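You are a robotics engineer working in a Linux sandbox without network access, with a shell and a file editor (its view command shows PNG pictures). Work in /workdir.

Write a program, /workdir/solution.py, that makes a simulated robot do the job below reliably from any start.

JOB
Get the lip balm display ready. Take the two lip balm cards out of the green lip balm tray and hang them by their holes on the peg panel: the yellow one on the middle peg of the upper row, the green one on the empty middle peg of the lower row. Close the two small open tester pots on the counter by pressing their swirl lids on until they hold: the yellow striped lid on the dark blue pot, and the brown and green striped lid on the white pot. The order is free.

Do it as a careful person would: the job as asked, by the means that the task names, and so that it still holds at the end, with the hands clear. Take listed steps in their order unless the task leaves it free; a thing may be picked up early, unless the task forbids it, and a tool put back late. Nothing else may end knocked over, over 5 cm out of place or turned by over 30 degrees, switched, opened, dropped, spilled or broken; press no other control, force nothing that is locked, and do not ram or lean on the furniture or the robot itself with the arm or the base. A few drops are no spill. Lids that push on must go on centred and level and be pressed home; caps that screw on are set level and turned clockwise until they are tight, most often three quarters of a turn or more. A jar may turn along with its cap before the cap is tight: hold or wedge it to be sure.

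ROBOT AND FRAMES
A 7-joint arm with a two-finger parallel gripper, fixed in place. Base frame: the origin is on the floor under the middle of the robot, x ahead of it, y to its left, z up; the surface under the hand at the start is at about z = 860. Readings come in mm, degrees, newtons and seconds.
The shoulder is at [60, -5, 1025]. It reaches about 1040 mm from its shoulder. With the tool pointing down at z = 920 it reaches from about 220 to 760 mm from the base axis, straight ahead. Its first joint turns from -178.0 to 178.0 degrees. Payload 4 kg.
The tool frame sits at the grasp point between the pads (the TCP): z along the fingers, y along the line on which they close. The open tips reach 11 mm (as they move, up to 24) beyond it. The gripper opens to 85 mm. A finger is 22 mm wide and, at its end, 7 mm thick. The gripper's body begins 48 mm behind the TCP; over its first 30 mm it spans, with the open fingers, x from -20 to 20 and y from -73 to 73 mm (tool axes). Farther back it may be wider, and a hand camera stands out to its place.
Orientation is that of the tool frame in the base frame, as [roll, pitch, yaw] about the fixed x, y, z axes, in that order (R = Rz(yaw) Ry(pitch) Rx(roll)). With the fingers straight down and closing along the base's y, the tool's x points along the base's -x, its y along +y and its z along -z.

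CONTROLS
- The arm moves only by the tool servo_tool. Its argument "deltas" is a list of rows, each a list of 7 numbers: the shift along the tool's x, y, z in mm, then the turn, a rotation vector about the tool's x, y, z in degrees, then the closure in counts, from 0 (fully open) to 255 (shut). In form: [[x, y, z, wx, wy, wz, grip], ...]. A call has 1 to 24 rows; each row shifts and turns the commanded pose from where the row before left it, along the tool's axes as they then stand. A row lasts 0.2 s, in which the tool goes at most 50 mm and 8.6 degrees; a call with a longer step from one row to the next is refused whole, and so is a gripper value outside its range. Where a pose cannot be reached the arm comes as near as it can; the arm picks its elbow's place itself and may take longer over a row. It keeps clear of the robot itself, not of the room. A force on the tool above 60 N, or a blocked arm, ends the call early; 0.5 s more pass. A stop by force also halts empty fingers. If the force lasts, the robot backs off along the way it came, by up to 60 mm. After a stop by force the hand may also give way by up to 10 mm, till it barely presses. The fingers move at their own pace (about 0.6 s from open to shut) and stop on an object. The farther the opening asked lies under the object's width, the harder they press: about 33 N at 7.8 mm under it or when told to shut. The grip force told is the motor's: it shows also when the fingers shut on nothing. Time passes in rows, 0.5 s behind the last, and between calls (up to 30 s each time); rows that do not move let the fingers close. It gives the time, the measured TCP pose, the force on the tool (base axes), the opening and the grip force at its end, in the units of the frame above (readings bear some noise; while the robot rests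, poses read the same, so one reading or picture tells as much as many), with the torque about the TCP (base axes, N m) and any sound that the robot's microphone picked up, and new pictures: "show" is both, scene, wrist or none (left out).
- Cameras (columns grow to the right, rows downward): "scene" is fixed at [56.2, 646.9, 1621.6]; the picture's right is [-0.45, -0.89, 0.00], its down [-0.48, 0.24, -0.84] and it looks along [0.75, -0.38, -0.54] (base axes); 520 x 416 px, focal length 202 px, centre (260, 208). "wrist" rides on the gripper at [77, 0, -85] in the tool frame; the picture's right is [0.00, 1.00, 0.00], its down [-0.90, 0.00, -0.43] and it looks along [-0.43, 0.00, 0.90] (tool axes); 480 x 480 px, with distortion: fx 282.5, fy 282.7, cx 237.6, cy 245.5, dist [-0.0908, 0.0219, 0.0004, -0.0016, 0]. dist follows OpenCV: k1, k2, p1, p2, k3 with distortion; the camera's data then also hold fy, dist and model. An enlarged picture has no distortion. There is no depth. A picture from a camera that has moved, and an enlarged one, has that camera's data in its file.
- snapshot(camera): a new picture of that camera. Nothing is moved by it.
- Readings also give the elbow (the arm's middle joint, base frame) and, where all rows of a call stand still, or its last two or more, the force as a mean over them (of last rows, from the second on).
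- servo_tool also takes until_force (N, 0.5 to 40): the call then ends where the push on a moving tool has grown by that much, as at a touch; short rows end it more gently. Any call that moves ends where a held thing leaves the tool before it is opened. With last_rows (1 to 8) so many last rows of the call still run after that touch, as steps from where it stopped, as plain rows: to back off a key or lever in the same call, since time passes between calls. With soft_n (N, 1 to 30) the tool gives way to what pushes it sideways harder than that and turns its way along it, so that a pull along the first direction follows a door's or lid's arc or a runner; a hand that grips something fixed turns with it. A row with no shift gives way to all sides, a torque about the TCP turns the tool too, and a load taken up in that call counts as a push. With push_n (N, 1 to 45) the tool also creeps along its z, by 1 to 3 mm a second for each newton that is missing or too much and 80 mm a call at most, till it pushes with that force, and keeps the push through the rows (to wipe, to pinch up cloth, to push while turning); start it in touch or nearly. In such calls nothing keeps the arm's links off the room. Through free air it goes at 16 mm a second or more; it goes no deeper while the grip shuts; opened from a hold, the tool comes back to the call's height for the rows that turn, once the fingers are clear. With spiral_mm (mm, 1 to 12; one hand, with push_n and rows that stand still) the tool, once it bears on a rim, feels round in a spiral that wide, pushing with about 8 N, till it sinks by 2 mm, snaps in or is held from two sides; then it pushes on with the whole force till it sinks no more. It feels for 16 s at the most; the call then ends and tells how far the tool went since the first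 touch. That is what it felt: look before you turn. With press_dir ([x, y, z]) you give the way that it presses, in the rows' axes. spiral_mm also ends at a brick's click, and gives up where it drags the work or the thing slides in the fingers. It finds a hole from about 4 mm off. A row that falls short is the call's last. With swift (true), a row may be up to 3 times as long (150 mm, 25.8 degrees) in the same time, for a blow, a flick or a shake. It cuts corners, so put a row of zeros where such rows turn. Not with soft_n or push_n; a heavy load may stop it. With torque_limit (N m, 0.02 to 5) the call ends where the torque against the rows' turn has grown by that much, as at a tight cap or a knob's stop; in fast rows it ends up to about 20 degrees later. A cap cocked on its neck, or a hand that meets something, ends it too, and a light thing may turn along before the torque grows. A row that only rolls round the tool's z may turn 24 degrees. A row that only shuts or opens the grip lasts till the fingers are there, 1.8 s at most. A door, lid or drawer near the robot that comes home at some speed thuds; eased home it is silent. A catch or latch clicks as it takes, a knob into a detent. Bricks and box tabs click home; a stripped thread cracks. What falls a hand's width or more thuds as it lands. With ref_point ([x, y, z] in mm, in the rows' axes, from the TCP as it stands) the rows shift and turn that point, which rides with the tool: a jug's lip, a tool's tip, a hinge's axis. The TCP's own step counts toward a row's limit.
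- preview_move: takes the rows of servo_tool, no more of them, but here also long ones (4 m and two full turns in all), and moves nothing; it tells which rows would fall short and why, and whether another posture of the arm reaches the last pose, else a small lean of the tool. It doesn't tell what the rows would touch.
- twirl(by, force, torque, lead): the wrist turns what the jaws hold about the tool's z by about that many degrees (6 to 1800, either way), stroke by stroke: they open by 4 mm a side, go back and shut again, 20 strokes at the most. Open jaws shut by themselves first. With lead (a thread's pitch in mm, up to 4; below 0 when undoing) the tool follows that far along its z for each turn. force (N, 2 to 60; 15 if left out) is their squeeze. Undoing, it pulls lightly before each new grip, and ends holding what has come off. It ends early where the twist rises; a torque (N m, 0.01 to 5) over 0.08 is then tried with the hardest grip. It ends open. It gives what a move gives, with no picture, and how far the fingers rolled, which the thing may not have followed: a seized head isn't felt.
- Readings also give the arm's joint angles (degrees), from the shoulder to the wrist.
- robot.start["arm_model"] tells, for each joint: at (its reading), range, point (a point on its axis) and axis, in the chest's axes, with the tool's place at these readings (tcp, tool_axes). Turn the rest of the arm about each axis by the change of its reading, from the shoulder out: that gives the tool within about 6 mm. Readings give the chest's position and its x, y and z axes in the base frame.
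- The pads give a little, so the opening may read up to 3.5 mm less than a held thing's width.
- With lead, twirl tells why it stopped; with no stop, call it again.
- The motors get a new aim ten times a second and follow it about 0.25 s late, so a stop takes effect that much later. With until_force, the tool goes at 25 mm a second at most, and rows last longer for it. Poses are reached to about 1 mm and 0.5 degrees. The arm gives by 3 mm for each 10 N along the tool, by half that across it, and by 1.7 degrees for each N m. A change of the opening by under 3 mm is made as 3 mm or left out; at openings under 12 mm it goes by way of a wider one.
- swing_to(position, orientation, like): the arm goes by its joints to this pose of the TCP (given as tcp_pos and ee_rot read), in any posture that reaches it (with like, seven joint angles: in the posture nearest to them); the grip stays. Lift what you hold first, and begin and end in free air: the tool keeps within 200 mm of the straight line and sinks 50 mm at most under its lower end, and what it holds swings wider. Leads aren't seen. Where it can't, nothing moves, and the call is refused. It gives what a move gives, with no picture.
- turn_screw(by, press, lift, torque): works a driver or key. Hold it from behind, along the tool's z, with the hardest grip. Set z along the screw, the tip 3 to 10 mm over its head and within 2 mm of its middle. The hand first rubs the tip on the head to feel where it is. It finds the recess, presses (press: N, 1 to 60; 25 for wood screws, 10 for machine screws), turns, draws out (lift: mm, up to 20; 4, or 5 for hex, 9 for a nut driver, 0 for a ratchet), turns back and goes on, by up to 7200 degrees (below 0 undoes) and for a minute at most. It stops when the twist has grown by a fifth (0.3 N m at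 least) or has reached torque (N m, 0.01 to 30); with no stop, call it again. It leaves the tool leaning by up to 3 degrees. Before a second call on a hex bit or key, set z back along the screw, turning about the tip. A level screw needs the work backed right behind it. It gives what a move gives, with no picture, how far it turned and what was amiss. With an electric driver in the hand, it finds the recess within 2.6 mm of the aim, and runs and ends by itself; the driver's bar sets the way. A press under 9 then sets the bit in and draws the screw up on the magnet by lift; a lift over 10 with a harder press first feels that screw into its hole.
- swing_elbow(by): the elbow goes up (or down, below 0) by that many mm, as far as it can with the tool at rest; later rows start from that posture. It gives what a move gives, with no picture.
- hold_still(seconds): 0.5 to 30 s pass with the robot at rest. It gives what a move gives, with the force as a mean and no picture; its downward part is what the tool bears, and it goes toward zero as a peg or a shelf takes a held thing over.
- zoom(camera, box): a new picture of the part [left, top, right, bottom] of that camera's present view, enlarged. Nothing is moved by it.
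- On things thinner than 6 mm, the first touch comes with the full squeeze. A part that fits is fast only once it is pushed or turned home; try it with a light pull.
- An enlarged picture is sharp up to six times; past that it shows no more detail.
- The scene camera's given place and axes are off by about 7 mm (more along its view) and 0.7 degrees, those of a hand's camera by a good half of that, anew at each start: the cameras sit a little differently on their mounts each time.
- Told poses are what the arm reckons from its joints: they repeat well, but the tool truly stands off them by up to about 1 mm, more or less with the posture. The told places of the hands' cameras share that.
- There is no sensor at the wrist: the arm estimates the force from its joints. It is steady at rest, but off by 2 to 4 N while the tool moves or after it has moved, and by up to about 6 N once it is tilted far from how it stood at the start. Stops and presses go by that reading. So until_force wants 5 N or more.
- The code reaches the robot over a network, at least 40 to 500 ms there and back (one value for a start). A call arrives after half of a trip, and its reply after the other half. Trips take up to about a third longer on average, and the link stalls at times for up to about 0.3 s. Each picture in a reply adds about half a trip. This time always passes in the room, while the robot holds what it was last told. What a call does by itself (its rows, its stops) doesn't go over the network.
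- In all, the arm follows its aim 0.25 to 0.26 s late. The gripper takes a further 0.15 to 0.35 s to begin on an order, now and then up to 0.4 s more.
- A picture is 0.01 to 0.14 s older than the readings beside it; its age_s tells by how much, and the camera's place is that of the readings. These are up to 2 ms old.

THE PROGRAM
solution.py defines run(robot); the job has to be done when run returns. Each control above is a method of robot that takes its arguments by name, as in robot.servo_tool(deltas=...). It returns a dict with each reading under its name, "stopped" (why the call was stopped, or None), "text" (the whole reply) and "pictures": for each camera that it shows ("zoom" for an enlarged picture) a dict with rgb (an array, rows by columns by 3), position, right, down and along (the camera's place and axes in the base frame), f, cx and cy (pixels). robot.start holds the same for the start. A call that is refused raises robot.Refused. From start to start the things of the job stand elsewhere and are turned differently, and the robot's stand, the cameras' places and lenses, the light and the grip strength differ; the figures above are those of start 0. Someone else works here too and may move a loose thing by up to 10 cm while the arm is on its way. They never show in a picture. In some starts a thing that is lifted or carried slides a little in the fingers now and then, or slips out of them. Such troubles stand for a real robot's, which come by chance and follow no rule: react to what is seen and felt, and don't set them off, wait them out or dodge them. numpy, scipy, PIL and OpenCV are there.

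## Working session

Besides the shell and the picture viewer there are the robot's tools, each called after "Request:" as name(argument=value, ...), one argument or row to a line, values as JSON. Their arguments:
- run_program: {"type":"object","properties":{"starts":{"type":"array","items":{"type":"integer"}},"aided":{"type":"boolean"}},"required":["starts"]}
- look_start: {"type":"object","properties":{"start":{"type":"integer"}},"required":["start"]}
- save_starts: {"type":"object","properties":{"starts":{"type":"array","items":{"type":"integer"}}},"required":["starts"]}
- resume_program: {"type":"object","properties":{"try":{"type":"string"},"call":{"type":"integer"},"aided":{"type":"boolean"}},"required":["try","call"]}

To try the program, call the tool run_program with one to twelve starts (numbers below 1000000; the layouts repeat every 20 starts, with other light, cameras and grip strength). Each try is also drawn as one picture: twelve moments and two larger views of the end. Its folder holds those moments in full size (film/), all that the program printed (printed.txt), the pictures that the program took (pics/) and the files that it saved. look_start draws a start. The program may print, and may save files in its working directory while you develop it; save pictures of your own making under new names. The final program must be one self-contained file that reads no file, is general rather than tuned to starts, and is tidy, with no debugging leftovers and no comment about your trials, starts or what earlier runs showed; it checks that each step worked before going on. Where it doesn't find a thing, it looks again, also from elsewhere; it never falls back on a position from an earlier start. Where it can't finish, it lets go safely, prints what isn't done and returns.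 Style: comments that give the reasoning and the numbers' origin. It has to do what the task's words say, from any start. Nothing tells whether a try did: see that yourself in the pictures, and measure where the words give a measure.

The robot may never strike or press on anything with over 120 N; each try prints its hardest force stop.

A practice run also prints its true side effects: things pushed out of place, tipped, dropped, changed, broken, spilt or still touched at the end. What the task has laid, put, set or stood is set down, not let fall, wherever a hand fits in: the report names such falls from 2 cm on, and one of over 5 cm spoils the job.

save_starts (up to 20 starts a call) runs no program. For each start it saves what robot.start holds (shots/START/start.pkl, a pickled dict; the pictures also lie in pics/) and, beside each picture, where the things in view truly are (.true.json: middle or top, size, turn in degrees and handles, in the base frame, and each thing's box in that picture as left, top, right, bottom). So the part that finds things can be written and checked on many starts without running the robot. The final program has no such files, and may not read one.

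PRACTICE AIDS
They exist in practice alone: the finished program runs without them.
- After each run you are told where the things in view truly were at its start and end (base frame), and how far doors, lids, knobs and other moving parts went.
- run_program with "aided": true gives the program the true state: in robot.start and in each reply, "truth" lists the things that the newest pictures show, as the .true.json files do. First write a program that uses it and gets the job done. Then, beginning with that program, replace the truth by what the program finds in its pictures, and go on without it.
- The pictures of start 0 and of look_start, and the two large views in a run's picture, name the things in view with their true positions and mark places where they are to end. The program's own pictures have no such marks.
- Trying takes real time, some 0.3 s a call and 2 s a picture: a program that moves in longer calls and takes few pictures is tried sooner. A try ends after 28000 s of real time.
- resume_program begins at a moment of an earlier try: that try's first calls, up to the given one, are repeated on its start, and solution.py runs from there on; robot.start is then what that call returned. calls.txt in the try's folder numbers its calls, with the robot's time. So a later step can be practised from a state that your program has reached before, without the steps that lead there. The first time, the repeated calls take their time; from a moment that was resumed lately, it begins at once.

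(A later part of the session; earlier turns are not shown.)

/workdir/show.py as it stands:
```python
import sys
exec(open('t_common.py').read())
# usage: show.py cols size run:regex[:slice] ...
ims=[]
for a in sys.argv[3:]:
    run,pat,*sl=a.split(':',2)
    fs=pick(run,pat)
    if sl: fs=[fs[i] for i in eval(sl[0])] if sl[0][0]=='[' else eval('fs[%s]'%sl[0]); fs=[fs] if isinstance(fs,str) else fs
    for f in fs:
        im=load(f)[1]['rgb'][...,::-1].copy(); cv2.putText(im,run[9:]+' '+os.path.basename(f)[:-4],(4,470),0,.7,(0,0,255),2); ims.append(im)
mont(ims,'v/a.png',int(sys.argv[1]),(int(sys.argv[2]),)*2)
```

Request:
resume_program(
  try="034_start24",
  call=68,
  aided=true,
)

```text
start 24: the program ran to its end; ended at 202 s after 40 calls; force stops 0; side effects: balm is still touched; picture: runs/039_start24/film.png
truly, at the start (base frame, mm): lemon lip balm middle [563.0, 287.0, 880.0], turned -89.0 degrees; upper middle peg top [868.0, 110.0, 1360.0], turned -90.0 degrees; mint lip balm middle [563.0, 185.0, 880.0], turned -89.0 degrees; lower middle peg top [845.0, 110.0, 1180.0], turned -90.0 degrees; lemon lip balm tester middle [401.0, 203.0, 866.0], turned 87.0 degrees; mint lip balm tester middle [350.0, 135.0, 866.0], turned 81.0 degrees; price checker switch middle [456.0, -162.0, 899.0], turned to 12.0 degrees (shut -12.0, open 12.0); void key middle [456.0, -240.0, 898.0], slid to -0.0 (shut 0.0, open 3.0); clear key middle [456.0, -300.0, 898.0], slid to -0.0 (shut 0.0, open 3.0); mint swirl lid middle [310.0, -50.0, 873.0], turned -90.0 degrees; lip balm tray middle [563.0, 180.0, 890.0], turned -90.0 degrees; returns bin middle [793.0, 10.0, 902.0], turned -90.0 degrees; mint lip balm middle [864.0, -110.0, 1307.0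], turned -90.0 degrees
truly, at the end (base frame, mm): lemon lip balm middle [838.0, 110.0, 1307.0], turned -90.0 degrees; upper middle peg top [868.0, 110.0, 1360.0], turned -90.0 degrees; mint lip balm middle [787.0, 232.0, 954.0], turned 98.0 degrees; lemon lip balm tester middle [401.0, 203.0, 866.0], turned 87.0 degrees; mint lip balm tester middle [350.0, 135.0, 866.0], turned 81.0 degrees; lemon lip balm middle [864.0, 330.0, 1127.0], turned -90.0 degrees; lip balm tray middle [563.0, 180.0, 890.0], turned -90.0 degrees; lemon lip balm middle [910.0, 330.0, 1127.0], turned -90.0 degrees; returns bin middle [793.0, 10.0, 902.0], turned -90.0 degrees; lemon lip balm middle [864.0, 330.0, 1307.0], turned -90.0 degrees; memo pad middle [649.0, 571.0, 926.0], turned -90.0 degrees; memo pad middle [662.0, 575.0, 926.0], turned -90.0 degrees; lemon lip balm middle [910.0, 330.0, 1307.0], turned -90.0 degrees; lemon lip balm middle [911.0, 110.0, 1307.0], turned -90.0 degrees; memo pad middle [636.0, 575.0, 926.0], turned -90.0 degrees; memo pad middle [623.0, 571.0, 926.0], turned -90.0 degrees
truly, parts that move: price checker switch turns from -12 (shut) to 12 (open) degrees: 12 at the start, 12 to 12 on the way, 12 at the end; void key slides from 0 (shut) to 3 (open) mm: -0 at the start, -0 to -0 on the way, -0 at the end; clear key slides from 0 (shut) to 3 (open) mm: -0 at the start, -0 to -0 on the way, -0 at the end
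.4] [0.9, 1.4, 1.0] 38.1 12.6 
T ([787.0, 231.0, 894.0], 98.0, 115) [749.1 226.5 923.4] [-0.4, 0.5, 1.7] 34.0 9.3 
T ([787.0, 232.0, 954.0], 98.0, 115) [748.5 227.3 983. ] [-1.1, 1.6, -1.8] 34.0 8.7 
 calls 40 t 201.5
```

```bash
cd /workdir && r=$(ls runs | tail -1); grep -v "^ " runs/$r/log.txt | cut -c1-150; python show.py 6 265 $r:snap:-12:
```

```text
BACK [-20.3 113.3  32.3] x [100.  -1.  -5.] n [ -5. -21. -98.] tilt 167 0.98
opt (-1, 0, -20, 0) 26.64717722731291
T ([784.0, 224.0, 884.0], 90.0, 131) [751.1 228.  891.5] [-2.8, 3.5, 0.3] 59.6 1.6 
T ([784.0, 222.0, 884.0], 90.0, 131) [750.9 226.7 892.9] [-2.2, 2.7, 2.8] 57.4 1.5 
T ([784.0, 220.0, 884.0], 89.0, 131) [750.5 226.1 895.2] [-2.2, 0.4, 6.3] 54.0 2.5 
T ([784.0, 221.0, 884.0], 89.0, 130) [750.5 226.4 896.1] [-2.8, 1.7, 5.7] 52.5 7.9 
stopped
T ([785.0, 223.0, 884.0], 90.0, 131) [750.2 225.5 903.7] [0.7, 1.6, 0.0] 46.6 1.6 
T ([786.0, 224.0, 884.0], 90.0, 131) [750.4 226.  903.7] [-0.3, 0.1, 2.1] 46.2 6.3 
T ([785.0, 226.0, 885.0], 91.0, 130) [750.1 226.9 905.1] [-1.6, 2.0, 4.1] 45.1 12.6 
stopped
T ([787.0, 228.0, 890.0], 95.0, 122) [749.8 226.5 914.5] [-0.6, -1.4, 2.8] 38.5 1.9 
T ([788.0, 229.0, 889.0], 95.0, 123) [749.8 226.5 914.4] [0.9, 1.4, 1.0] 38.1 12.6 
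T ([787.0, 231.0, 894.0], 98.0, 115) [749.1 226.5 923.4] [-0.4, 0.5, 1.7] 34.0 9.3 
T ([787.0, 232.0, 954.0], 98.0, 115) [748.5 227.3 983. ] [-1.1, 1.6, -1.8] 34.0 8.7 
```

View /workdir/v/a.png

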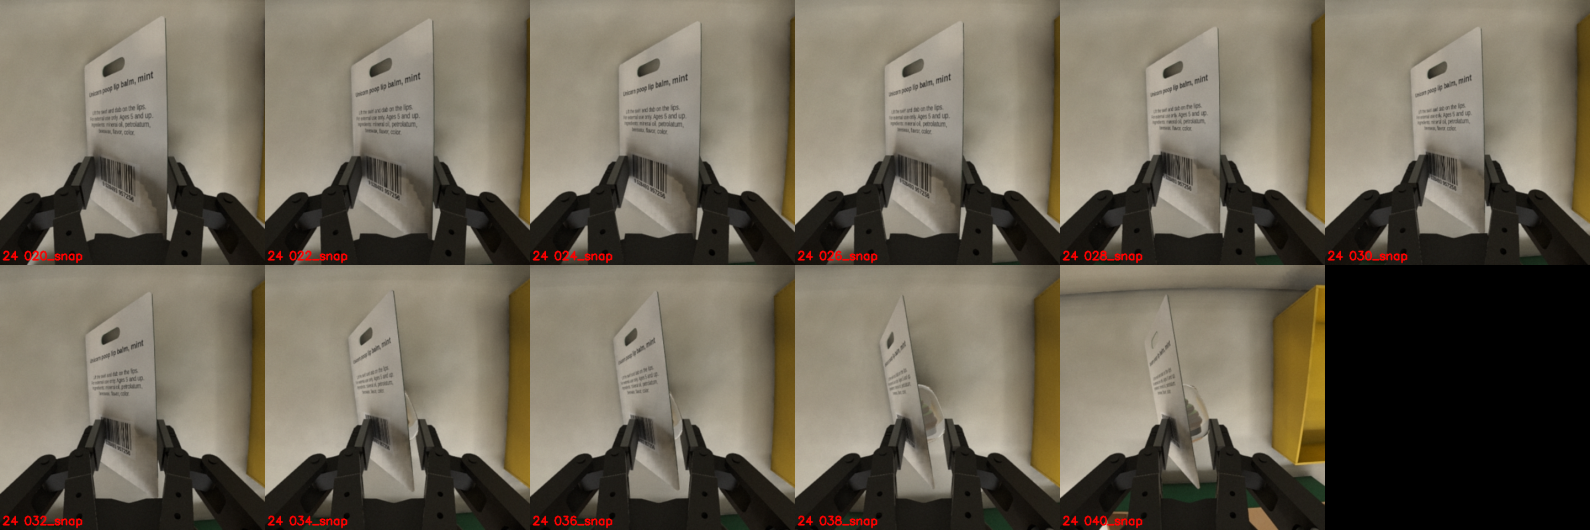

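```bash
cd /workdir && ls && wc -l src/*.py && cat src/a_head.py src/b_view.py
```

```text
aided.py
build.sh
dev.py
dev_tail.py
e1.py
e2.py
e3.py
exp_common.py
kin.py
lg.sh
lib0.py
mont.py
old
pics
runs
shots
show.py
solution.py
src
st.py
start0
summ.py
t1.py
t10.py
t11.py
t12.py
t13.py
t14.py
t15.py
t16.py
t17.py
t18.py
t19.py
t2.py
t20.py
t21.py
t22.py
t3.py
t4.py
t5.py
t6.py
t7.py
t8.py
t9.py
t_common.py
v
x1.py
x10.py
x2.py
x3.py
x4.py
x5.py
x6.py
x7.py
x8.py
x9.py
xb.py
   86 src/a_head.py
  292 src/b_view.py
   88 src/c_round.py
  113 src/d_card.py
  209 src/e_arm.py
  147 src/f_station.py
  244 src/g_hang.py
  219 src/h_close.py
   39 src/i_run.py
 1437 total
import warnings
from collections import namedtuple
from contextlib import suppress
from itertools import product

import cv2
import numpy as np
from scipy import ndimage
from scipy.spatial.transform import Rotation

COUNTER = 860.0
UP = np.array([0.0, 0.0, 1.0])


# ---------------------------------------------------------------- geometry

def turn(axis, degrees):
    return Rotation.from_euler(axis, degrees, degrees=True).as_matrix()


def heading(vector):
    return float(np.degrees(np.arctan2(vector[1], vector[0])))


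def length(vector):
    return float(np.linalg.norm(vector))


def angle_between(first, second):
    return float(np.degrees(np.arctan2(length(np.cross(first, second)), first @ second)))


def apart(places, distance):
    """The places without those that lie near an earlier one."""
    kept = []
    for place in places:
        if all(length((place - other)[:2]) > distance for other in kept):
            kept.append(place)
    return kept


class Pose(namedtuple("Pose", "p R")):
    """A frame: its origin p and its axes, the columns of R."""

    def at(self, points):
        """Points given in this frame, in the frame around it."""
        return np.asarray(points, float) @ self.R.T + self.p

    def __mul__(self, inner):
        return Pose(self.at(inner.p), self.R @ inner.R)

    def inverse(self):
        return Pose(-self.R.T @ self.p, self.R.T)

    def shifted(self, offset):
        return Pose(self.p + offset, self.R)

    def backed(self, distance):
        return self.shifted(-distance * self.R[:, 2])

    def changed(self, step):
        """Shifted by step[:3] and turned by step[3:], both in its own axes."""
        spin = Rotation.from_rotvec(step[3:], degrees=True).as_matrix()
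        return Pose(self.at(step[:3]), self.R @ spin)

    def step_to(self, other):
        spin = Rotation.from_matrix(self.R.T @ other.R).as_rotvec(degrees=True)
        return np.r_[self.R.T @ (other.p - self.p), spin]


def upright(point, yaw=0.0):
    return Pose(np.array(point, float), turn("z", yaw))


ORIGIN = upright([0, 0, 0])


def hand_axes(yaw, pitch=0.0):
    """Fingers down with the camera towards yaw, then raised that way by pitch."""
    return turn("z", yaw) @ turn("y", -pitch) @ np.diag([1.0, -1.0, -1.0])


def tool_pose(reply):
    axes = Rotation.from_euler("xyz", reply["ee_rot"], degrees=True).as_matrix()
    return Pose(np.array(reply["tcp_pos"], float), axes)


# ---------------------------------------------------------------- pictures

class View:
    """A wrist picture with its camera. Colours are relative to the counter's."""

    def __init__(self, picture, mount=ORIGIN, mount_error=ORIGIN, white=200.0, opening=np.inf):
        self.opening = opening
        self.rgb = (picture["rgb"] / white).astype(np.float32)
        axes = np.column_stack([picture["right"], picture["down"], picture["along"]])
        told = Pose(np.array(picture["position"], float), axes)
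        self.tool = told * mount.inverse()
        self.camera = told * mount_error
        self.focal = np.array([picture["f"], picture.get("fy", picture["f"])])
        self.centre = np.array([picture["cx"], picture["cy"]])
        self.dist = np.array(picture.get("dist", np.zeros(5)), float)

    def local(self, points):
        return (np.asarray(points, float) - self.camera.p) @ self.camera.R

    def pixels(self, points):
        local = self.local(points)
        depth = np.maximum(local[..., 2], 1.0)
        # Far outside the picture the lens polynomial means nothing.
        x, y = np.clip(local[..., 0] / depth, -2, 2), np.clip(local[..., 1] / depth, -2, 2)
        k1, k2, p1, p2, k3 = self.dist
        r2 = x * x + y * y
        gain = 1 + r2 * (k1 + r2 * (k2 + r2 * k3))
        bent = np.stack([x * gain + 2 * p1 * x * y + p2 * (r2 + 2 * x * x),
                         y * gain + 2 * p2 * x * y + p1 * (r2 + 2 * y * y)], -1)
        return bent * self.focal + self.centre

    def rays(self, pixels):
        matrix = np.array([[self.focal[0], 0, self.centre[0]],
                           [0, self.focal[1], self.centre[1]], [0, 0, 1]])
        flat = cv2.undistortPoints(np.array(pixels, float).reshape(-1, 1, 2), matrix, self.dist)
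        return np.c_[flat[:, 0], np.ones(len(flat))] @ self.camera.R.T

    def shows(self, points):
        """Which points lie in the picture and are not hidden by the gripper."""
        x, y, z = np.moveaxis(self.local(points), -1, 0)
        pixels = self.pixels(points)
        inside = np.all((pixels > 2) & (pixels < np.array(self.rgb.shape[1::-1]) - 3), -1) & (z > 1)
        # The finger tips, 115 to 130 mm from the lens, rise the higher in the picture
        # the more they are shut; the palm fills its bottom.
        above = y < np.interp(self.opening, [30, 60, 85], [0.08, 0.11, 0.17]) * z
        between = (np.abs(x) < self.opening / 2 / 130 * z) & (y < 0.55 * z)
        return inside & (above | between)

    def colours(self, points):
        return sample(self.rgb, self.pixels(points))


def sample(image, pixels):
    """An image's values at any array of pixel places."""
    count = pixels.size // 2
    rows = np.resize(pixels.astype(np.float32), (count // 1024 + 1, 1024, 2))
    values = cv2.remap(image, rows, None, cv2.INTER_LINEAR, borderMode=cv2.BORDER_REPLICATE)
    return values.reshape(-1, *image.shape[2:])[:count].reshape(pixels.shape[:-1] + image.shape[2:])


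# An outline is an array of points on a thing's edges, each with a second point
# 1 mm farther along the edge.

def line(start, end, spacing=4.0):
    start, end = np.array(start, float), np.array(end, float)
    size = length(end - start)
    points = np.linspace(start, end, max(2, int(size / spacing) + 1))
    return np.stack([points, points + (end - start) / size], 1)


def arc(centre, radius, first=0, last=360, spacing=10):
    angles = np.radians(np.arange(first + spacing / 2, last, spacing))
    out = np.c_[np.cos(angles), np.sin(angles), 0 * angles]
    points = centre + radius * out
    return np.stack([points, points + np.cross(UP, out)], 1)


def mirrored(*parts):
    """The outlines together with their mirror images in the plane y = 0."""
    half = np.concatenate(parts)
    return np.concatenate([half, half * [1, -1, 1]])


def across(view, edges):
    """Where edges lie in a picture, their normals there, and pixels per mm."""
    pixels = view.pixels(edges)
    along = pixels[:, 1] - pixels[:, 0]
    along /= np.linalg.norm(along, axis=1, keepdims=True) + 1e-9
    scale = view.focal[0] / np.maximum(view.local(edges[:, 0])[:, 2], 1.0)
    return pixels[:, 0], along[:, ::-1] * [1, -1], scale


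def contrast(view, pixels, normals, scale, gap=0.12):
    """The colour step between gap mm on either side of edges, over about 1 mm along them."""
    along = normals[..., ::-1] * [1, -1] * np.maximum(0.4 * scale, 1.0)[..., None]
    gap = normals * np.maximum(gap * scale, 1.0)[..., None]
    step = sum(sample(view.rgb, pixels + k * along + gap) - sample(view.rgb, pixels + k * along - gap)
               for k in (-1, 0, 1))
    return np.linalg.norm(step, axis=-1) / 3


def edge_scores(views, outline, pose, offsets, clear, gap):
    """How much contrast an outline lies on at each of these offsets."""
    edges = pose.at(outline)
    score = np.zeros(len(offsets))
    for view in views:
        shown = edges[view.shows(edges[:, 0])]
        if len(shown):
            _, normals, scale = across(view, shown)
            steps = contrast(view, view.pixels(shown[:, 0] + offsets[:, None]), normals, scale, gap)
            score += np.tanh(steps / clear).sum(1)
    return score


def slide_outline(views, outline, pose, offsets, clear=0.1, gap=0.12):
    """The pose shifted by that offset at which the outline lies on most contrast."""
    return pose.shifted(offsets[np.argmax(edge_scores(views, outline, pose, offsets, clear, gap))])


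def grid(*axes):
    """All combinations of the given x, y and z values."""
    return np.stack(np.meshgrid(*axes, indexing="ij"), -1).reshape(-1, len(axes)).astype(float)


def span(reach, spacing):
    count = int(round(reach / spacing))
    return np.arange(-count, count + 1) * spacing


def fit_outline(views, outline, pose, spread, reaches, clear=0.1):
    """Move an outline onto the edges nearby, searching less far each time.

    spread tells how far the pose may be off in each of its six freedoms (0 holds
    one fixed), clear the contrast of a good edge. Returns the pose and the share
    of the outline in view that ends on an edge.
    """
    spread = np.array(spread, float)
    free, step, support = spread > 0, np.zeros(6), 0.0
    for reach in reaches:
        found = []
        for view in views:
            edges = pose.changed(step).at(outline)
            shown = view.shows(edges[:, 0])
            if shown.sum() < 4:
                continue
            pixels, normals, scale = across(view, edges[shown])
            reach_px = np.maximum(reach * scale, 2.0)
            shifts = np.linspace(-1, 1, 41)[:, None] * reach_px
            steps = contrast(view, pixels + shifts[..., None] * normals, normals, scale)
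            best = np.argmax(steps * (1 - 0.5 * (shifts / reach_px) ** 2), 0)
            peak = steps[best, np.arange(len(best))]
            # The middle of the peak's upper part is steadier than its top.
            near = np.abs(np.arange(41)[:, None] - best) <= 10
            mass = np.maximum(steps - 0.6 * peak, 0) * near + 1e-9
            shift = (mass * shifts).sum(0) / mass.sum(0)
            found.append((view, outline[shown, 0], pixels + shift[:, None] * normals,
                          normals / reach_px[:, None], np.minimum(peak / clear, 1.0)))
        if not found:
            return pose, 0.0
        weights = np.concatenate([item[-1] for item in found])

        def misses(step):
            moved = pose.changed(step)
            return np.concatenate([((view.pixels(moved.at(points)) - hits) * normals).sum(1)
                                   for view, points, hits, normals, _ in found])

        for _ in range(4):
            miss = misses(step)
            slopes = np.column_stack([(misses(step + 0.01 * unit) - miss) / 0.01 for unit in np.eye(6)[free]])
            trust = weights / (0.25 ** 2 + miss ** 2)
            normal = slopes.T @ (slopes * trust[:, None]) + np.diag(spread[free] ** -2)
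            step[free] -= np.linalg.solve(normal, slopes.T @ (trust * miss) + step[free] / spread[free] ** 2)
        support = float(np.mean((np.abs(misses(step)) < 0.35) & (weights > 0.5)))
    return pose.changed(step), support


# The open fingers as the wrist camera sees them: the end of each pad with its
# rounded corner, and its lower edge (tool axes).
FINGERS = mirrored(line([10.0, 43.5, 9.5], [10.0, 48.0, 9.5], 0.5),
                   line([7.0, 42.5, 11.0], [-5.0, 42.5, 11.0], 1.5),
                   line([-11.0, 42.5, 2.0], [-11.0, 42.5, -14.0], 2.0))


def find_mount_error(pictures, mount):
    """How the camera is shifted and rolled on its mount, seen from the open fingers.

    The fingers are the same in all pictures, so keeping each pixel's brightest
    value leaves them dark on a light ground.
    """
    view = View(dict(pictures[0], rgb=np.max([p["rgb"] for p in pictures], 0)), mount)
    fingers = mount.inverse().at(FINGERS)
    offsets = grid(span(9, 0.6), span(9, 0.6), span(15, 1.5)) @ view.camera.R.T
    pose = slide_outline([view], fingers, view.camera, offsets, 0.5)
    pose, support = fit_outline([view], fingers, pose, [3, 3, 3, 0, 0, 1], (1.5, 1.0, 0.8), 0.15)
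    return pose.inverse() * view.camera if support > 0.5 else ORIGIN


def find_white(pictures):
    """The counter's colour: of all light things it is the least warm large one."""
    rgb = np.concatenate([p["rgb"][:280].reshape(-1, 3) for p in pictures]).astype(float)
    # Overexposed pixels have lost their colour.
    rgb = rgb[rgb.max(1) < 250]
    light = rgb[rgb.sum(1) > 0.75 * np.percentile(rgb.sum(1), 90)]
    coolness = light[:, 2] / light[:, 0]
    return np.median(light[coolness >= np.percentile(coolness, 75)], 0)


# Glare adds grey, so colours are told apart by differences, not by ratios.

def yellowness(rgb):
    """Counts the brown tray and the beige floor as nothing."""
    red, green, blue = np.moveaxis(rgb, -1, 0)
    return green - blue - np.abs(red - green)


def lemonness(rgb):
    """The yellow card holds 0.35 times as much blue as red, the yellow returns bin only 0.2."""
    return np.minimum(yellowness(rgb), 2.5 * (rgb[..., 2] - 0.23 * rgb[..., 0]))


def greenness(rgb):
    return rgb[..., 1] - rgb[..., 0]


def brightness(rgb):
    return rgb.mean(-1)


def tint(rgb):
    return rgb.max(-1) - rgb.min(-1)


def ink(rgb):
    """How dark the fine print is in a picture, where it stands well inside white paper."""
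    grey, soft = brightness(rgb), cv2.GaussianBlur(rgb, (0, 0), 3.5)
    paper = cv2.morphologyEx(grey, cv2.MORPH_CLOSE, np.ones((11, 11))) + 1e-3
    white = (tint(soft) < 0.12) & (brightness(soft) > np.maximum(0.42 * ndimage.maximum_filter(grey, 25), 0.25))
    # The grain alone makes up to 0.03.
    return cv2.GaussianBlur((1 - grey / paper) * ndimage.minimum_filter(white, 9), (0, 0), 1.5) - 0.03


def plan(view, height, spacing, centre=None, reach=450):
    """A picture redrawn as a level map: its points, their colours, which are in view."""
    if centre is None:
        ray = view.rays([[view.centre[0], 0.7 * view.centre[1]]])[0]
        centre = view.camera.p + ray * (height - view.camera.p[2]) / min(ray[2], -0.3)
    steps = span(reach, spacing)
    points = grid(centre[0] + steps, centre[1] + steps, [height]).reshape(len(steps), len(steps), 3)
    return points, view.colours(points), view.shows(points)


def peaks(score, least, apart):
    """Indices of a map's local peaks, best first."""
    top = (score == ndimage.maximum_filter(score, apart)) & (score > least)
    return sorted(map(tuple, np.argwhere(top)), key=lambda index: -score[index])


class Pattern:
    """Points of a thing where a colour measure is high, and others where it is low.

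    The measure is cut off at full, so that a match scores 1 at best in any light.
    A flat thing's pattern shows only on the side that it is facing.
    """

    def __init__(self, measure, full, high, low, facing=(0, 0, 0)):
        self.facing = np.array(facing)
        self.measure = lambda view: cv2.GaussianBlur(np.clip(measure(view.rgb) / full, 0, 1) - 0.5, (0, 0), 1.0)
        self.points = np.concatenate([high, low])
        self.weights = np.r_[np.full(len(high), 1 / len(high)), np.full(len(low), -1 / len(low))]

    def patches(self, view, height, size):
        """Places at one height where the measure is high over about size mm, with their scores."""
        points, _, shown = plan(view, height, size / 10)
        score = cv2.GaussianBlur(sample(self.measure(view) + 0.5, view.pixels(points)) * shown, (0, 0), 5)
        return [(float(score[index]), points[index]) for index in peaks(score, 0.12, 15)]

    def match(self, views, pose, spread, rounds=12, count=400):
        """The best pose near a given one and its score, by ever narrower random trials."""
        chance = np.random.default_rng(0)
        maps = [self.measure(view) for view in views]
        steps = chance.normal(size=(4 * count, 6)) * spread
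        for _ in range(rounds):
            spins = Rotation.from_rotvec(steps[:, 3:], degrees=True).as_matrix()
            points = pose.at(self.points @ spins.transpose(0, 2, 1) + steps[:, None, :3])
            faces = spins @ self.facing @ pose.R.T
            scores = np.mean([(sample(values, view.pixels(points)) * view.shows(points)) @ self.weights
                              * (faces @ (view.camera.p - pose.p) >= 0) for view, values in zip(views, maps)], 0)
            best = steps[np.argsort(-scores)[:count // 10]]
            mixes = chance.integers(len(best), size=(3, count))
            steps = np.r_[best, best[mixes[0] // 2] + 0.6 * (best[mixes[1]] - best[mixes[2]])]
        return pose.changed(best[0]), float(scores.max())
```

```bash
cd /workdir && cat src/c_round.py src/d_card.py src/e_arm.py
```

```text
# ---------------------------------------------------------------- lids and pots

Round = namedtuple("Round", "name is_lid")
YELLOW_LID = Round("yellow lid", True)
GREEN_LID = Round("brown and green lid", True)
BLUE_POT = Round("dark blue pot", False)
WHITE_POT = Round("white pot", False)


def spot_round_things(view):
    """For each lid and pot, the places in a wide picture that look like it, with scores."""
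    spacing = 2.0
    points, rgb, shown = plan(view, COUNTER + 10, spacing)
    rgb = cv2.GaussianBlur(rgb, (0, 0), 0.6)

    def ring(radius):
        shifts = arc(np.zeros(3), radius / spacing, spacing=45)[:, 0, :2]
        return np.array([cv2.warpAffine(rgb, np.array([[1, 0, x], [0, 1, y]]), rgb.shape[:2])
                         for x, y in shifts])

    # They stand on bare counter, whose shade and tinge vary a little; colours count relative to it.
    ground = np.maximum(np.median(ring(29), 0), 0.55)
    shade = brightness(ground)[..., None]
    ground = np.clip(ground, 0.95 * shade, 1.05 * shade)
    core, band, wall, rim, shadow, around = (ring(radius) / ground for radius in (6, 9.5, 13, 15.5, 19, 29))
    body = (core + band + wall) / 3
    light = np.minimum(brightness(core), brightness(around))
    spoilt = 2 * tint(around) + np.maximum(0.8 - brightness(around), 0)
    spoilt += 0.1 * spoilt.mean(0)
    scores = {
        YELLOW_LID: 0.22 - np.abs(yellowness(body) - 0.22) - spoilt,
        GREEN_LID: np.maximum(greenness(body), 0) + 0.2 * (1 - brightness(body)) - spoilt
        - 0.3 * np.abs(brightness(core) - brightness(band)),
        BLUE_POT: light - np.minimum(brightness(wall), brightness(rim)) - tint(core) - spoilt,
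        WHITE_POT: np.minimum(light, brightness(wall) + 0.05) - brightness(shadow) - 0.2 * (tint(body) + spoilt),
    }
    spots = {}
    for kind, by_direction in scores.items():
        # Two of the eight directions may be spoilt by a neighbour or by the counter's edge.
        score = np.where(shown, np.sort(by_direction, 0)[2:5].mean(0), -1)
        spots[kind] = [(float(score[index]), points[index] - 10 * UP) for index in peaks(score, 0.02, 15)[:8]]
    return spots


# Their frames stand on the counter, x towards the camera, which sees the near half of
# each ring. A lid is widest 2.3 mm over its rim. A pot's rings are its foot, its
# shoulder, its neck and the balm in it.
LID_EDGES = arc([0, 0, 2.3], 16.1, -100, 100, 5)
POT_WALL = np.concatenate([arc([0, 0, 0.3], 15.9, -80, 80, 5), arc([0, 0, 8.0], 15.9, -100, 100, 5)])
POT_EDGES = np.concatenate([POT_WALL, arc([0, 0, 12.1], 12.5), arc([0, 0, 12.3], 11.0)])


def fit_round(view, edges, place, reach):
    """Where a lid or pot stands within reach of a place, and its share of matched edges."""
    pose = upright(place, heading(view.camera.p - place))
    for far, spacing in ((reach, 0.8), (1.2, 0.3)):
        offsets = grid(span(far, spacing), span(far, spacing), [0])
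        pose = slide_outline([view], edges, pose, offsets, 0.15, 0.6 * spacing)
    pose, support = fit_outline([view], edges, pose, [2, 2, 0, 0, 0, 0], (1.0, 0.6), 0.04)
    return pose.p, support


def identify_round(view, place):
    """Which lid or pot stands there, by its stripes and the colours of flank and middle."""
    pose = upright(place, heading(view.camera.p - place))
    flank = view.colours(pose.at(arc([0, 0, 7], 14.5, -80, 80)[:, 0])).mean(0)
    middle = view.colours(pose.at(grid(span(5, 1), span(5, 1), [15]))).mean(0)
    cone = view.colours(pose.at([arc([0, 0, 27 - 1.5 * radius], radius)[:, 0] for radius in range(4, 14)]))
    # From ring to ring a swirl changes by about 0.3, a stain, coin or key by under 0.1.
    striped = np.median(np.linalg.norm(np.diff(cone, axis=0), axis=-1).mean(0)) > 0.15
    if striped and yellowness(flank) > 0.1:
        return YELLOW_LID
    if striped and greenness(middle) > 0.04:
        return GREEN_LID
    if brightness(middle) > 0.65 and yellowness(flank) < 0.1:
        return WHITE_POT if brightness(flank) > 0.7 * brightness(middle) else BLUE_POT
    return None


# A lid that has fallen over rests on its swirl, its axis 130 degrees from upright and
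# the middle of its underside 19.7 mm high. That pose's frame has x towards the lid's tip.
TIPPED = Pose(np.array([0, 0, 19.7]), turn("y", 130))
TIPPED_LID = Pattern(
    lambda rgb: tint(rgb) + np.maximum(0.55 - brightness(rgb), 0), 0.25,
    TIPPED.at(np.concatenate([arc([0, 0, height], radius, spacing=spacing)[:, 0] for height, radius, spacing in
                              ((0.5, 7, 45), (2.3, 15, 10), (8, 12.5, 20), (14, 8.5, 30), (20, 4.5, 45))])),
    TIPPED.at(arc([0, 0, 2.3], 19, 60, 300)[:, 0]))


# ---------------------------------------------------------------- cards and pegs

# A card's frame: origin in the middle of its printed face, x towards the slot, z out
# of the face. The card measures 125 by 90 mm, its slot 8.3 by 27.4 mm.
SLOT = np.array([48.6, 0.0, 0.0])
SLOT_EDGES = mirrored(line([52.75, 1, 0], [52.75, 9, 0], 2), line([44.45, 1, 0], [44.45, 9, 0], 2),
                      arc([48.6, 9.55, 0], 4.15, 0, 180, 30))
CARD_EDGES = np.concatenate([SLOT_EDGES, mirrored(line([-5, 45, 0], [58, 45, 0], 3),
                                                  line([62.5, 1.5, 0], [62.5, 41, 0], 3))])
# The fingers hide the foot of a held card.
WHOLE_CARD = np.concatenate([CARD_EDGES, mirrored(line([-58, 45, 0], [-9, 45, 0], 4),
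                                                  line([-62.5, 2, 0], [-62.5, 41, 0], 4))])


def front_pattern(hue):
    """The card's colour along its rim, but not outside, in the slot or on the foot band."""
    inside = mirrored(line([-40, 41, 0], [58, 41, 0], 7), line([58, 3, 0], [58, 35, 0], 6),
                      line([48, 19, 0], [48, 33, 0], 6), line([0, 33, 0], [24, 33, 0], 8))
    outside = mirrored(line([-40, 49, 0], [62, 49, 0], 7), line([66.5, 3, 0], [66.5, 42, 0], 6),
                       line([48.6, 1, 0], [48.6, 10, 0], 1.5), line([-55, 20, 0], [-55, 41, 0], 7))
    return Pattern(hue, 0.15, inside[:, 0], outside[:, 0], UP)


# Both cards have a white back with a title, four lines of text and a bar code.
CARD_BACK = Pattern(
    ink, 0.08,
    mirrored(line([34.5, 3, 0], [34.5, 31, 0], 7), *(line([x, 3, 0], [x, 24, 0], 7) for x in (8, 13, 18)),
             *(line([x, 2, 0], [x, 18, 0], 4) for x in (-20, -26, -33)))[:, 0],
    mirrored(*(line([x, 3, 0], [x, 33, 0], 6) for x in (26.5, -4, -12, -48, -56)),
             line([-56, 41, 0], [56, 41, 0], 10), line([-38, 28, 0], [-16, 28, 0], 5))[:, 0], -UP)

Card = namedtuple("Card", "name front drop")
YELLOW_CARD = Card("yellow card", front_pattern(lemonness), 0.0)
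GREEN_CARD = Card("green card", front_pattern(greenness), 180.0)


def fit_card(views, pose, edges=WHOLE_CARD):
    return fit_outline(views, edges, pose, [3, 3, 5, 6, 6, 3], (4, 2, 1))


def search_card(side, views, place):
    """The pose of a card that shows this side near a place, and how well it matches (to 1)."""
    views = [view for view in views if view.shows(place)]
    if not views:
        return None, 0.0
    found = []
    for yaw in range(0, 360, 60):
        guess = Pose(place, turn("z", yaw) @ turn("x", angle_between(side.facing, UP)))
        pose, score = side.match(views, guess, [20, 20, 20, 30, 30, 20], 16, 300)
        pose, support = fit_card(views, pose)
        found.append((pose, (score + support) / 2))
    return max(found, key=lambda fit: fit[1])


# The panel's frame: origin at the tip of the upper middle peg, x into the panel.
# The green header, 700 by 100 mm, stands 136 mm behind that tip and 75 mm over it.
TIP_HEIGHT = 1367.4
HEADER = Pattern(
    greenness, 0.15,
    mirrored(line([136, 10, 84], [136, 330, 84], 40), line([136, 10, 166], [136, 330, 166], 40),
             line([136, 338, 85], [136, 338, 165], 10))[:, 0],
    mirrored(line([136, 10, 62], [136, 330, 62], 40), line([136, 10, 190], [136, 330, 190], 40),
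             line([136, 365, 85], [136, 365, 165], 10))[:, 0])
HEADER_EDGES = mirrored(line([136, 10, 75], [136, 340, 75], 20), line([136, 10, 175], [136, 340, 175], 20),
                        line([136, 350, 80], [136, 350, 170], 5))

# A peg is a 4 mm rod whose last 13 mm are bent up by 35 degrees. The frame of its tip
# has z out of the end face and x upwards, just like a card that is ready to go on.
BEND = 35.0
TIP = Pose(np.zeros(3), turn("y", BEND - 90))
TIP_EDGES = np.concatenate([arc(np.zeros(3), 1.92, spacing=15),
                            line([1.9, 0, -3], [1.9, 0, -8], 2), line([-1.9, 0, -3], [-1.9, 0, -11], 2),
                            mirrored(line(*TIP.inverse().at([[15, 1.9, -7.4], [51, 1.9, -7.4]]), 4))])


def find_panel(view):
    """The panel's pose, from its header, and the share of the header that matches."""
    blobs, _ = ndimage.label(greenness(view.rgb) > 0.12)
    largest = 1 + np.argmax(np.bincount(blobs.ravel(), minlength=2)[1:])
    if np.sum(blobs == largest) < 1000:
        return None, 0.0
    ray = view.rays([ndimage.center_of_mass(blobs == largest)[::-1]])[0]
    middle = view.camera.p + ray * (TIP_HEIGHT + 125 - view.camera.p[2]) / min(ray[2], -0.1)
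    pose = upright([*middle[:2], TIP_HEIGHT], heading(view.tool.R[:, 2])) * upright([-136, 0, 0])
    pose, score = HEADER.match([view], pose, [50, 100, 0, 0, 0, 20], rounds=30)
    return fit_outline([view], HEADER_EDGES, pose, [20, 20, 0, 0, 0, 3], (25, 12, 6, 3), 0.15)[0], score


def find_tip(views, guess):
    """The place of a peg's tip, from enlarged pictures, and its share of matched edges.

    The guess is the panel's frame at the tip. The camera's aim is off by up to a degree,
    so each picture is fitted by itself and the lines of sight are then crossed.
    """
    def refine(rough):
        nearby = grid(span(1.5, 0.25), span(1.5, 0.25), [0]) @ rough.R.T
        weight, moment, supports = np.zeros((3, 3)), np.zeros(3), []
        for view in views:
            pose = slide_outline([view], TIP_EDGES, rough, nearby, 0.08, 0.25)
            pose, support = fit_outline([view], TIP_EDGES, pose, [1, 1, 0, 0, 0, 1], (0.7, 0.6), 0.04)
            sight = (pose.p - view.camera.p) / length(pose.p - view.camera.p)
            sideways = np.eye(3) - np.outer(sight, sight)
            weight, moment = weight + sideways, moment + sideways @ pose.p
            supports.append(support)
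        return np.linalg.solve(weight, moment), float(np.mean(supports))

    steps = span(16, 1.5), span(22, 0.75), span(7, 1)
    offsets = (grid(*steps) @ guess.R.T).reshape(*map(len, steps), 3)
    scores = edge_scores(views, TIP_EDGES, guess * TIP, offsets.reshape(-1, 3), 0.08, 0.7)
    return max((refine((guess * TIP).shifted(offsets[index]))
                for index in peaks(scores.reshape(offsets.shape[:3]), 0, 3)[:8]), key=lambda fit: fit[1])


# ---------------------------------------------------------------- the arm

class Failed(Exception):
    """A step did not work out; the text says why."""


class Slipped(Failed):
    """The held thing has left the fingers."""


class Hopeless(Failed):
    """Another try would end the same way."""


# From the arm model: the shoulder's place and the lengths of upper arm, forearm and hand.
SHOULDER = np.array([60.0, 0.0, 1025.0])
UPPER_ARM, FOREARM, HAND = 420.8, 314.4, 309.5


def bearing(point):
    return heading(point - SHOULDER)


def joints_for(pose):
    """Joint angles with the elbow up, or None where the arm cannot take that pose."""
    wrist = pose.at([0, 0, -HAND]) - SHOULDER
    reach = length(wrist)
    # The elbow joint's stops, at 2 and 145 degrees, with a margin.
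    if not 252 < reach < 728:
        return None
    lean = np.degrees(np.arctan2(length(wrist[:2]), wrist[2]))
    upper, fore = (np.degrees(np.arccos((a * a + reach * reach - b * b) / (2 * a * reach)))
                   for a, b in ((UPPER_ARM, FOREARM), (FOREARM, UPPER_ARM)))
    hand = (turn("z", heading(wrist)) @ turn("y", lean + fore)).T @ pose.R @ turn("z", 180)
    roll, bend, spin = -heading(hand[:, 2]), angle_between(hand[:, 2], UP), heading(-hand[2])
    joints = np.array([heading(wrist), lean - upper, 0, upper + fore, roll, bend, spin])
    return joints if bend < 114 and abs(spin) < 172 else None


def strain(pose):
    """By how many degrees a pose has the wrist too straight or rolled too far to move freely."""
    joints = joints_for(pose)
    return np.inf if joints is None else max(0.0, 22 - joints[5]) + max(0.0, abs(joints[4]) - 85)


def opening_for(closure):
    return 85 - closure / 3


def closure_for(opening):
    return int(np.clip(3 * (85 - opening), 0, 255))


def finger_tips(opening):
    """How far the tips reach beyond the TCP; measured by touching the counter."""
    return np.interp(opening, [32, 47, 68, 85], [23.5, 21.5, 17, 11])


def hand_boxes(opening):
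    """Boxes around the hand, as lowest and highest corners in the tool's axes.

    From the tips back: pads, finger backs, links, knuckles, wrist and camera. Each box
    runs on behind the wrist, so that they also hold the way in.
    """
    half, tips = opening / 2, finger_tips(opening)
    high = np.array([[11, half + 8, tips], [14, half + 16, tips - 22], [20, half + 30, tips - 42],
                     [20, 60 + 0.15 * opening, -48], [45, 45, -78], [100, 35, -70]])
    low = np.c_[-high[:, :2], np.full(len(high), -HAND)]
    low[-1, 0] = 0
    return low, high


def around_base(angle, radius, height, pitch=0.0):
    """A pose of the hand that faces away from the shoulder."""
    return Pose(upright([*SHOULDER[:2], 0], angle).at([radius, 0, height]), hand_axes(angle, pitch))


def arc_between(start, goal, spacing=80):
    """Poses on a way round the base; the wrist turns through its middle, not its stop."""
    def polar(pose):
        angle = bearing(pose.p)
        spin = Rotation.from_matrix(hand_axes(angle).T @ pose.R).as_rotvec(degrees=True)
        return np.r_[angle, length((pose.p - SHOULDER)[:2]), pose.p[2], spin]

    first, last = polar(start), polar(goal)
    count = 1 + int(max(length(goal.p - start.p) / spacing, length(last[3:] - first[3:]) / 45))
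    return [around_base(*mix[:3]).changed(np.r_[0, 0, 0, mix[3:]])
            for mix in np.linspace(first, last, count + 1)[1:]]


class Arm:
    """Moves to poses in the base frame and takes pictures with the hand's camera."""

    def __init__(self, robot):
        self.robot, self.reply = robot, robot.start
        # Rows add up on the commanded pose, not on the measured one, so it is kept here.
        self.aim = self.pose
        self.closure, self.holding = 0, False
        self.picture = robot.start["pictures"]["wrist"]
        self.mount = self.pose.inverse() * View(self.picture).camera
        self.mount_error, self.white = ORIGIN, 200.0

    @property
    def pose(self):
        return tool_pose(self.reply)

    @property
    def heard(self):
        return self.reply.get("heard") or ""

    def check_hold(self):
        if self.holding and (self.reply["gripper_force"] < 0.7 or self.reply["grip_width"] < 15
                             or "left the tool" in (self.reply["stopped"] or "")):
            self.holding = False
            raise Slipped("it slipped out of the fingers")

    def move(self, *goals, pace=45.0, touch=None):
        """Go straight from goal to goal, pace mm to a row. False if a touch ended it."""
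        poses = [self.aim]
        for goal in goals:
            start, step = poses[-1], poses[-1].step_to(goal)
            count = 1 + int(max(length(step[:3]) / pace, length(step[3:]) / min(pace / 2, 8.0)))
            poses += [start.changed(step * k / count) for k in range(1, count + 1)]
        while len(poses) > 1:
            part, poses = poses[:25], poses[24:]
            rows = [[*map(float, a.step_to(b)), self.closure] for a, b in zip(part, part[1:])]
            self.reply = self.robot.servo_tool(deltas=rows, **({"until_force": touch} if touch else {}))
            self.aim, stopped = part[-1], self.reply["stopped"]
            if stopped and touch and "left the tool" not in stopped:
                # The command stays on its line, as far along as the tool has come.
                way = (part[-1].p - part[-2].p) / length(part[-1].p - part[-2].p)
                self.aim = self.aim.shifted(way * ((self.pose.p - self.aim.p) @ way))
            elif stopped or length(self.pose.p - self.aim.p) > 30:
                self.aim = self.pose
                self.check_hold()
                raise Failed(f"the arm did not get through ({stopped or 'out of reach'})")
            self.check_hold()
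            if stopped:
                return False
        return True

    def travel(self, goal, height=COUNTER + 130):
        """Go to a pose above all that stands on the counter; the returns bin is 85 mm high."""
        start, end = (pose.shifted(UP * max(0.0, height - pose.p[2])) for pose in (self.aim, goal))
        self.move(start, *arc_between(start, end), goal)

    def swing(self, goal):
        """Go by the joints, which also puts the elbow back up. For high poses only."""
        with warnings.catch_warnings(action="ignore"):
            angles = Rotation.from_matrix(goal.R).as_euler("xyz", degrees=True)
        try:
            self.reply = self.robot.swing_to(position=goal.p.tolist(), orientation=angles.tolist(),
                                             like=joints_for(goal).tolist())
            self.aim = self.pose if self.reply["stopped"] else goal
        except self.robot.Refused:
            self.travel(goal)

    def unwind(self):
        """Rows let the elbow drift sideways and the wrist wind up, which costs reach."""
        if abs(self.reply["joint angles"][2]) > 25:
            self.reply = self.robot.swing_elbow(by=200)
        roll, bend = self.reply["joint angles"][4:6]
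        if abs(roll) > 100 or bend < 0:
            with suppress(Failed):
                self.move(self.aim.shifted(max(0.0, COUNTER + 220 - self.aim.p[2]) * UP))
            self.swing(around_base(bearing(self.aim.p), 385, 1220, 22))

    def grip(self, closure):
        self.closure = closure
        self.reply = self.robot.servo_tool(deltas=[[0, 0, 0, 0, 0, 0, closure]])
        self.check_hold()

    def take(self):
        self.holding = True
        self.grip(255)

    def let_go(self, closure):
        self.holding = False
        self.grip(closure)

    def withdraw(self):
        """Set down whatever is still held, open the fingers a little and draw them back."""
        with suppress(Failed):
            if self.holding:
                self.move(self.aim.shifted((COUNTER - self.aim.p[2]) * UP), pace=5, touch=6)
        self.let_go(min(self.closure, closure_for(max(self.reply["grip_width"] + 10, 52))))
        with suppress(Failed):
            self.move(self.aim.backed(60), pace=25)

    def view(self, picture):
        return View(picture, self.mount, self.mount_error, self.white, self.reply["grip_width"])

    def snapshot(self):
        return self.robot.snapshot(camera="wrist")["pictures"]["wrist"]

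    def look(self):
        return self.view(self.snapshot())

    def zoom(self, point, size):
        """An enlarged picture, about size mm wide, around a point."""
        whole = self.view(self.picture)
        whole.camera = self.pose * self.mount * self.mount_error
        # An 80 pixel box is enlarged six times; a smaller one shows no more.
        half = int(np.clip(size / 2 * whole.focal[0] / max(whole.local(point)[2], 50.0), 40, 200))
        u, v = np.clip(whole.pixels(point), half, np.array(whole.rgb.shape[1::-1]) - half).astype(int).tolist()
        reply = self.robot.zoom(camera="wrist", box=[u - half, v - half, u + half, v + half])
        return self.view(reply["pictures"]["zoom"])
```

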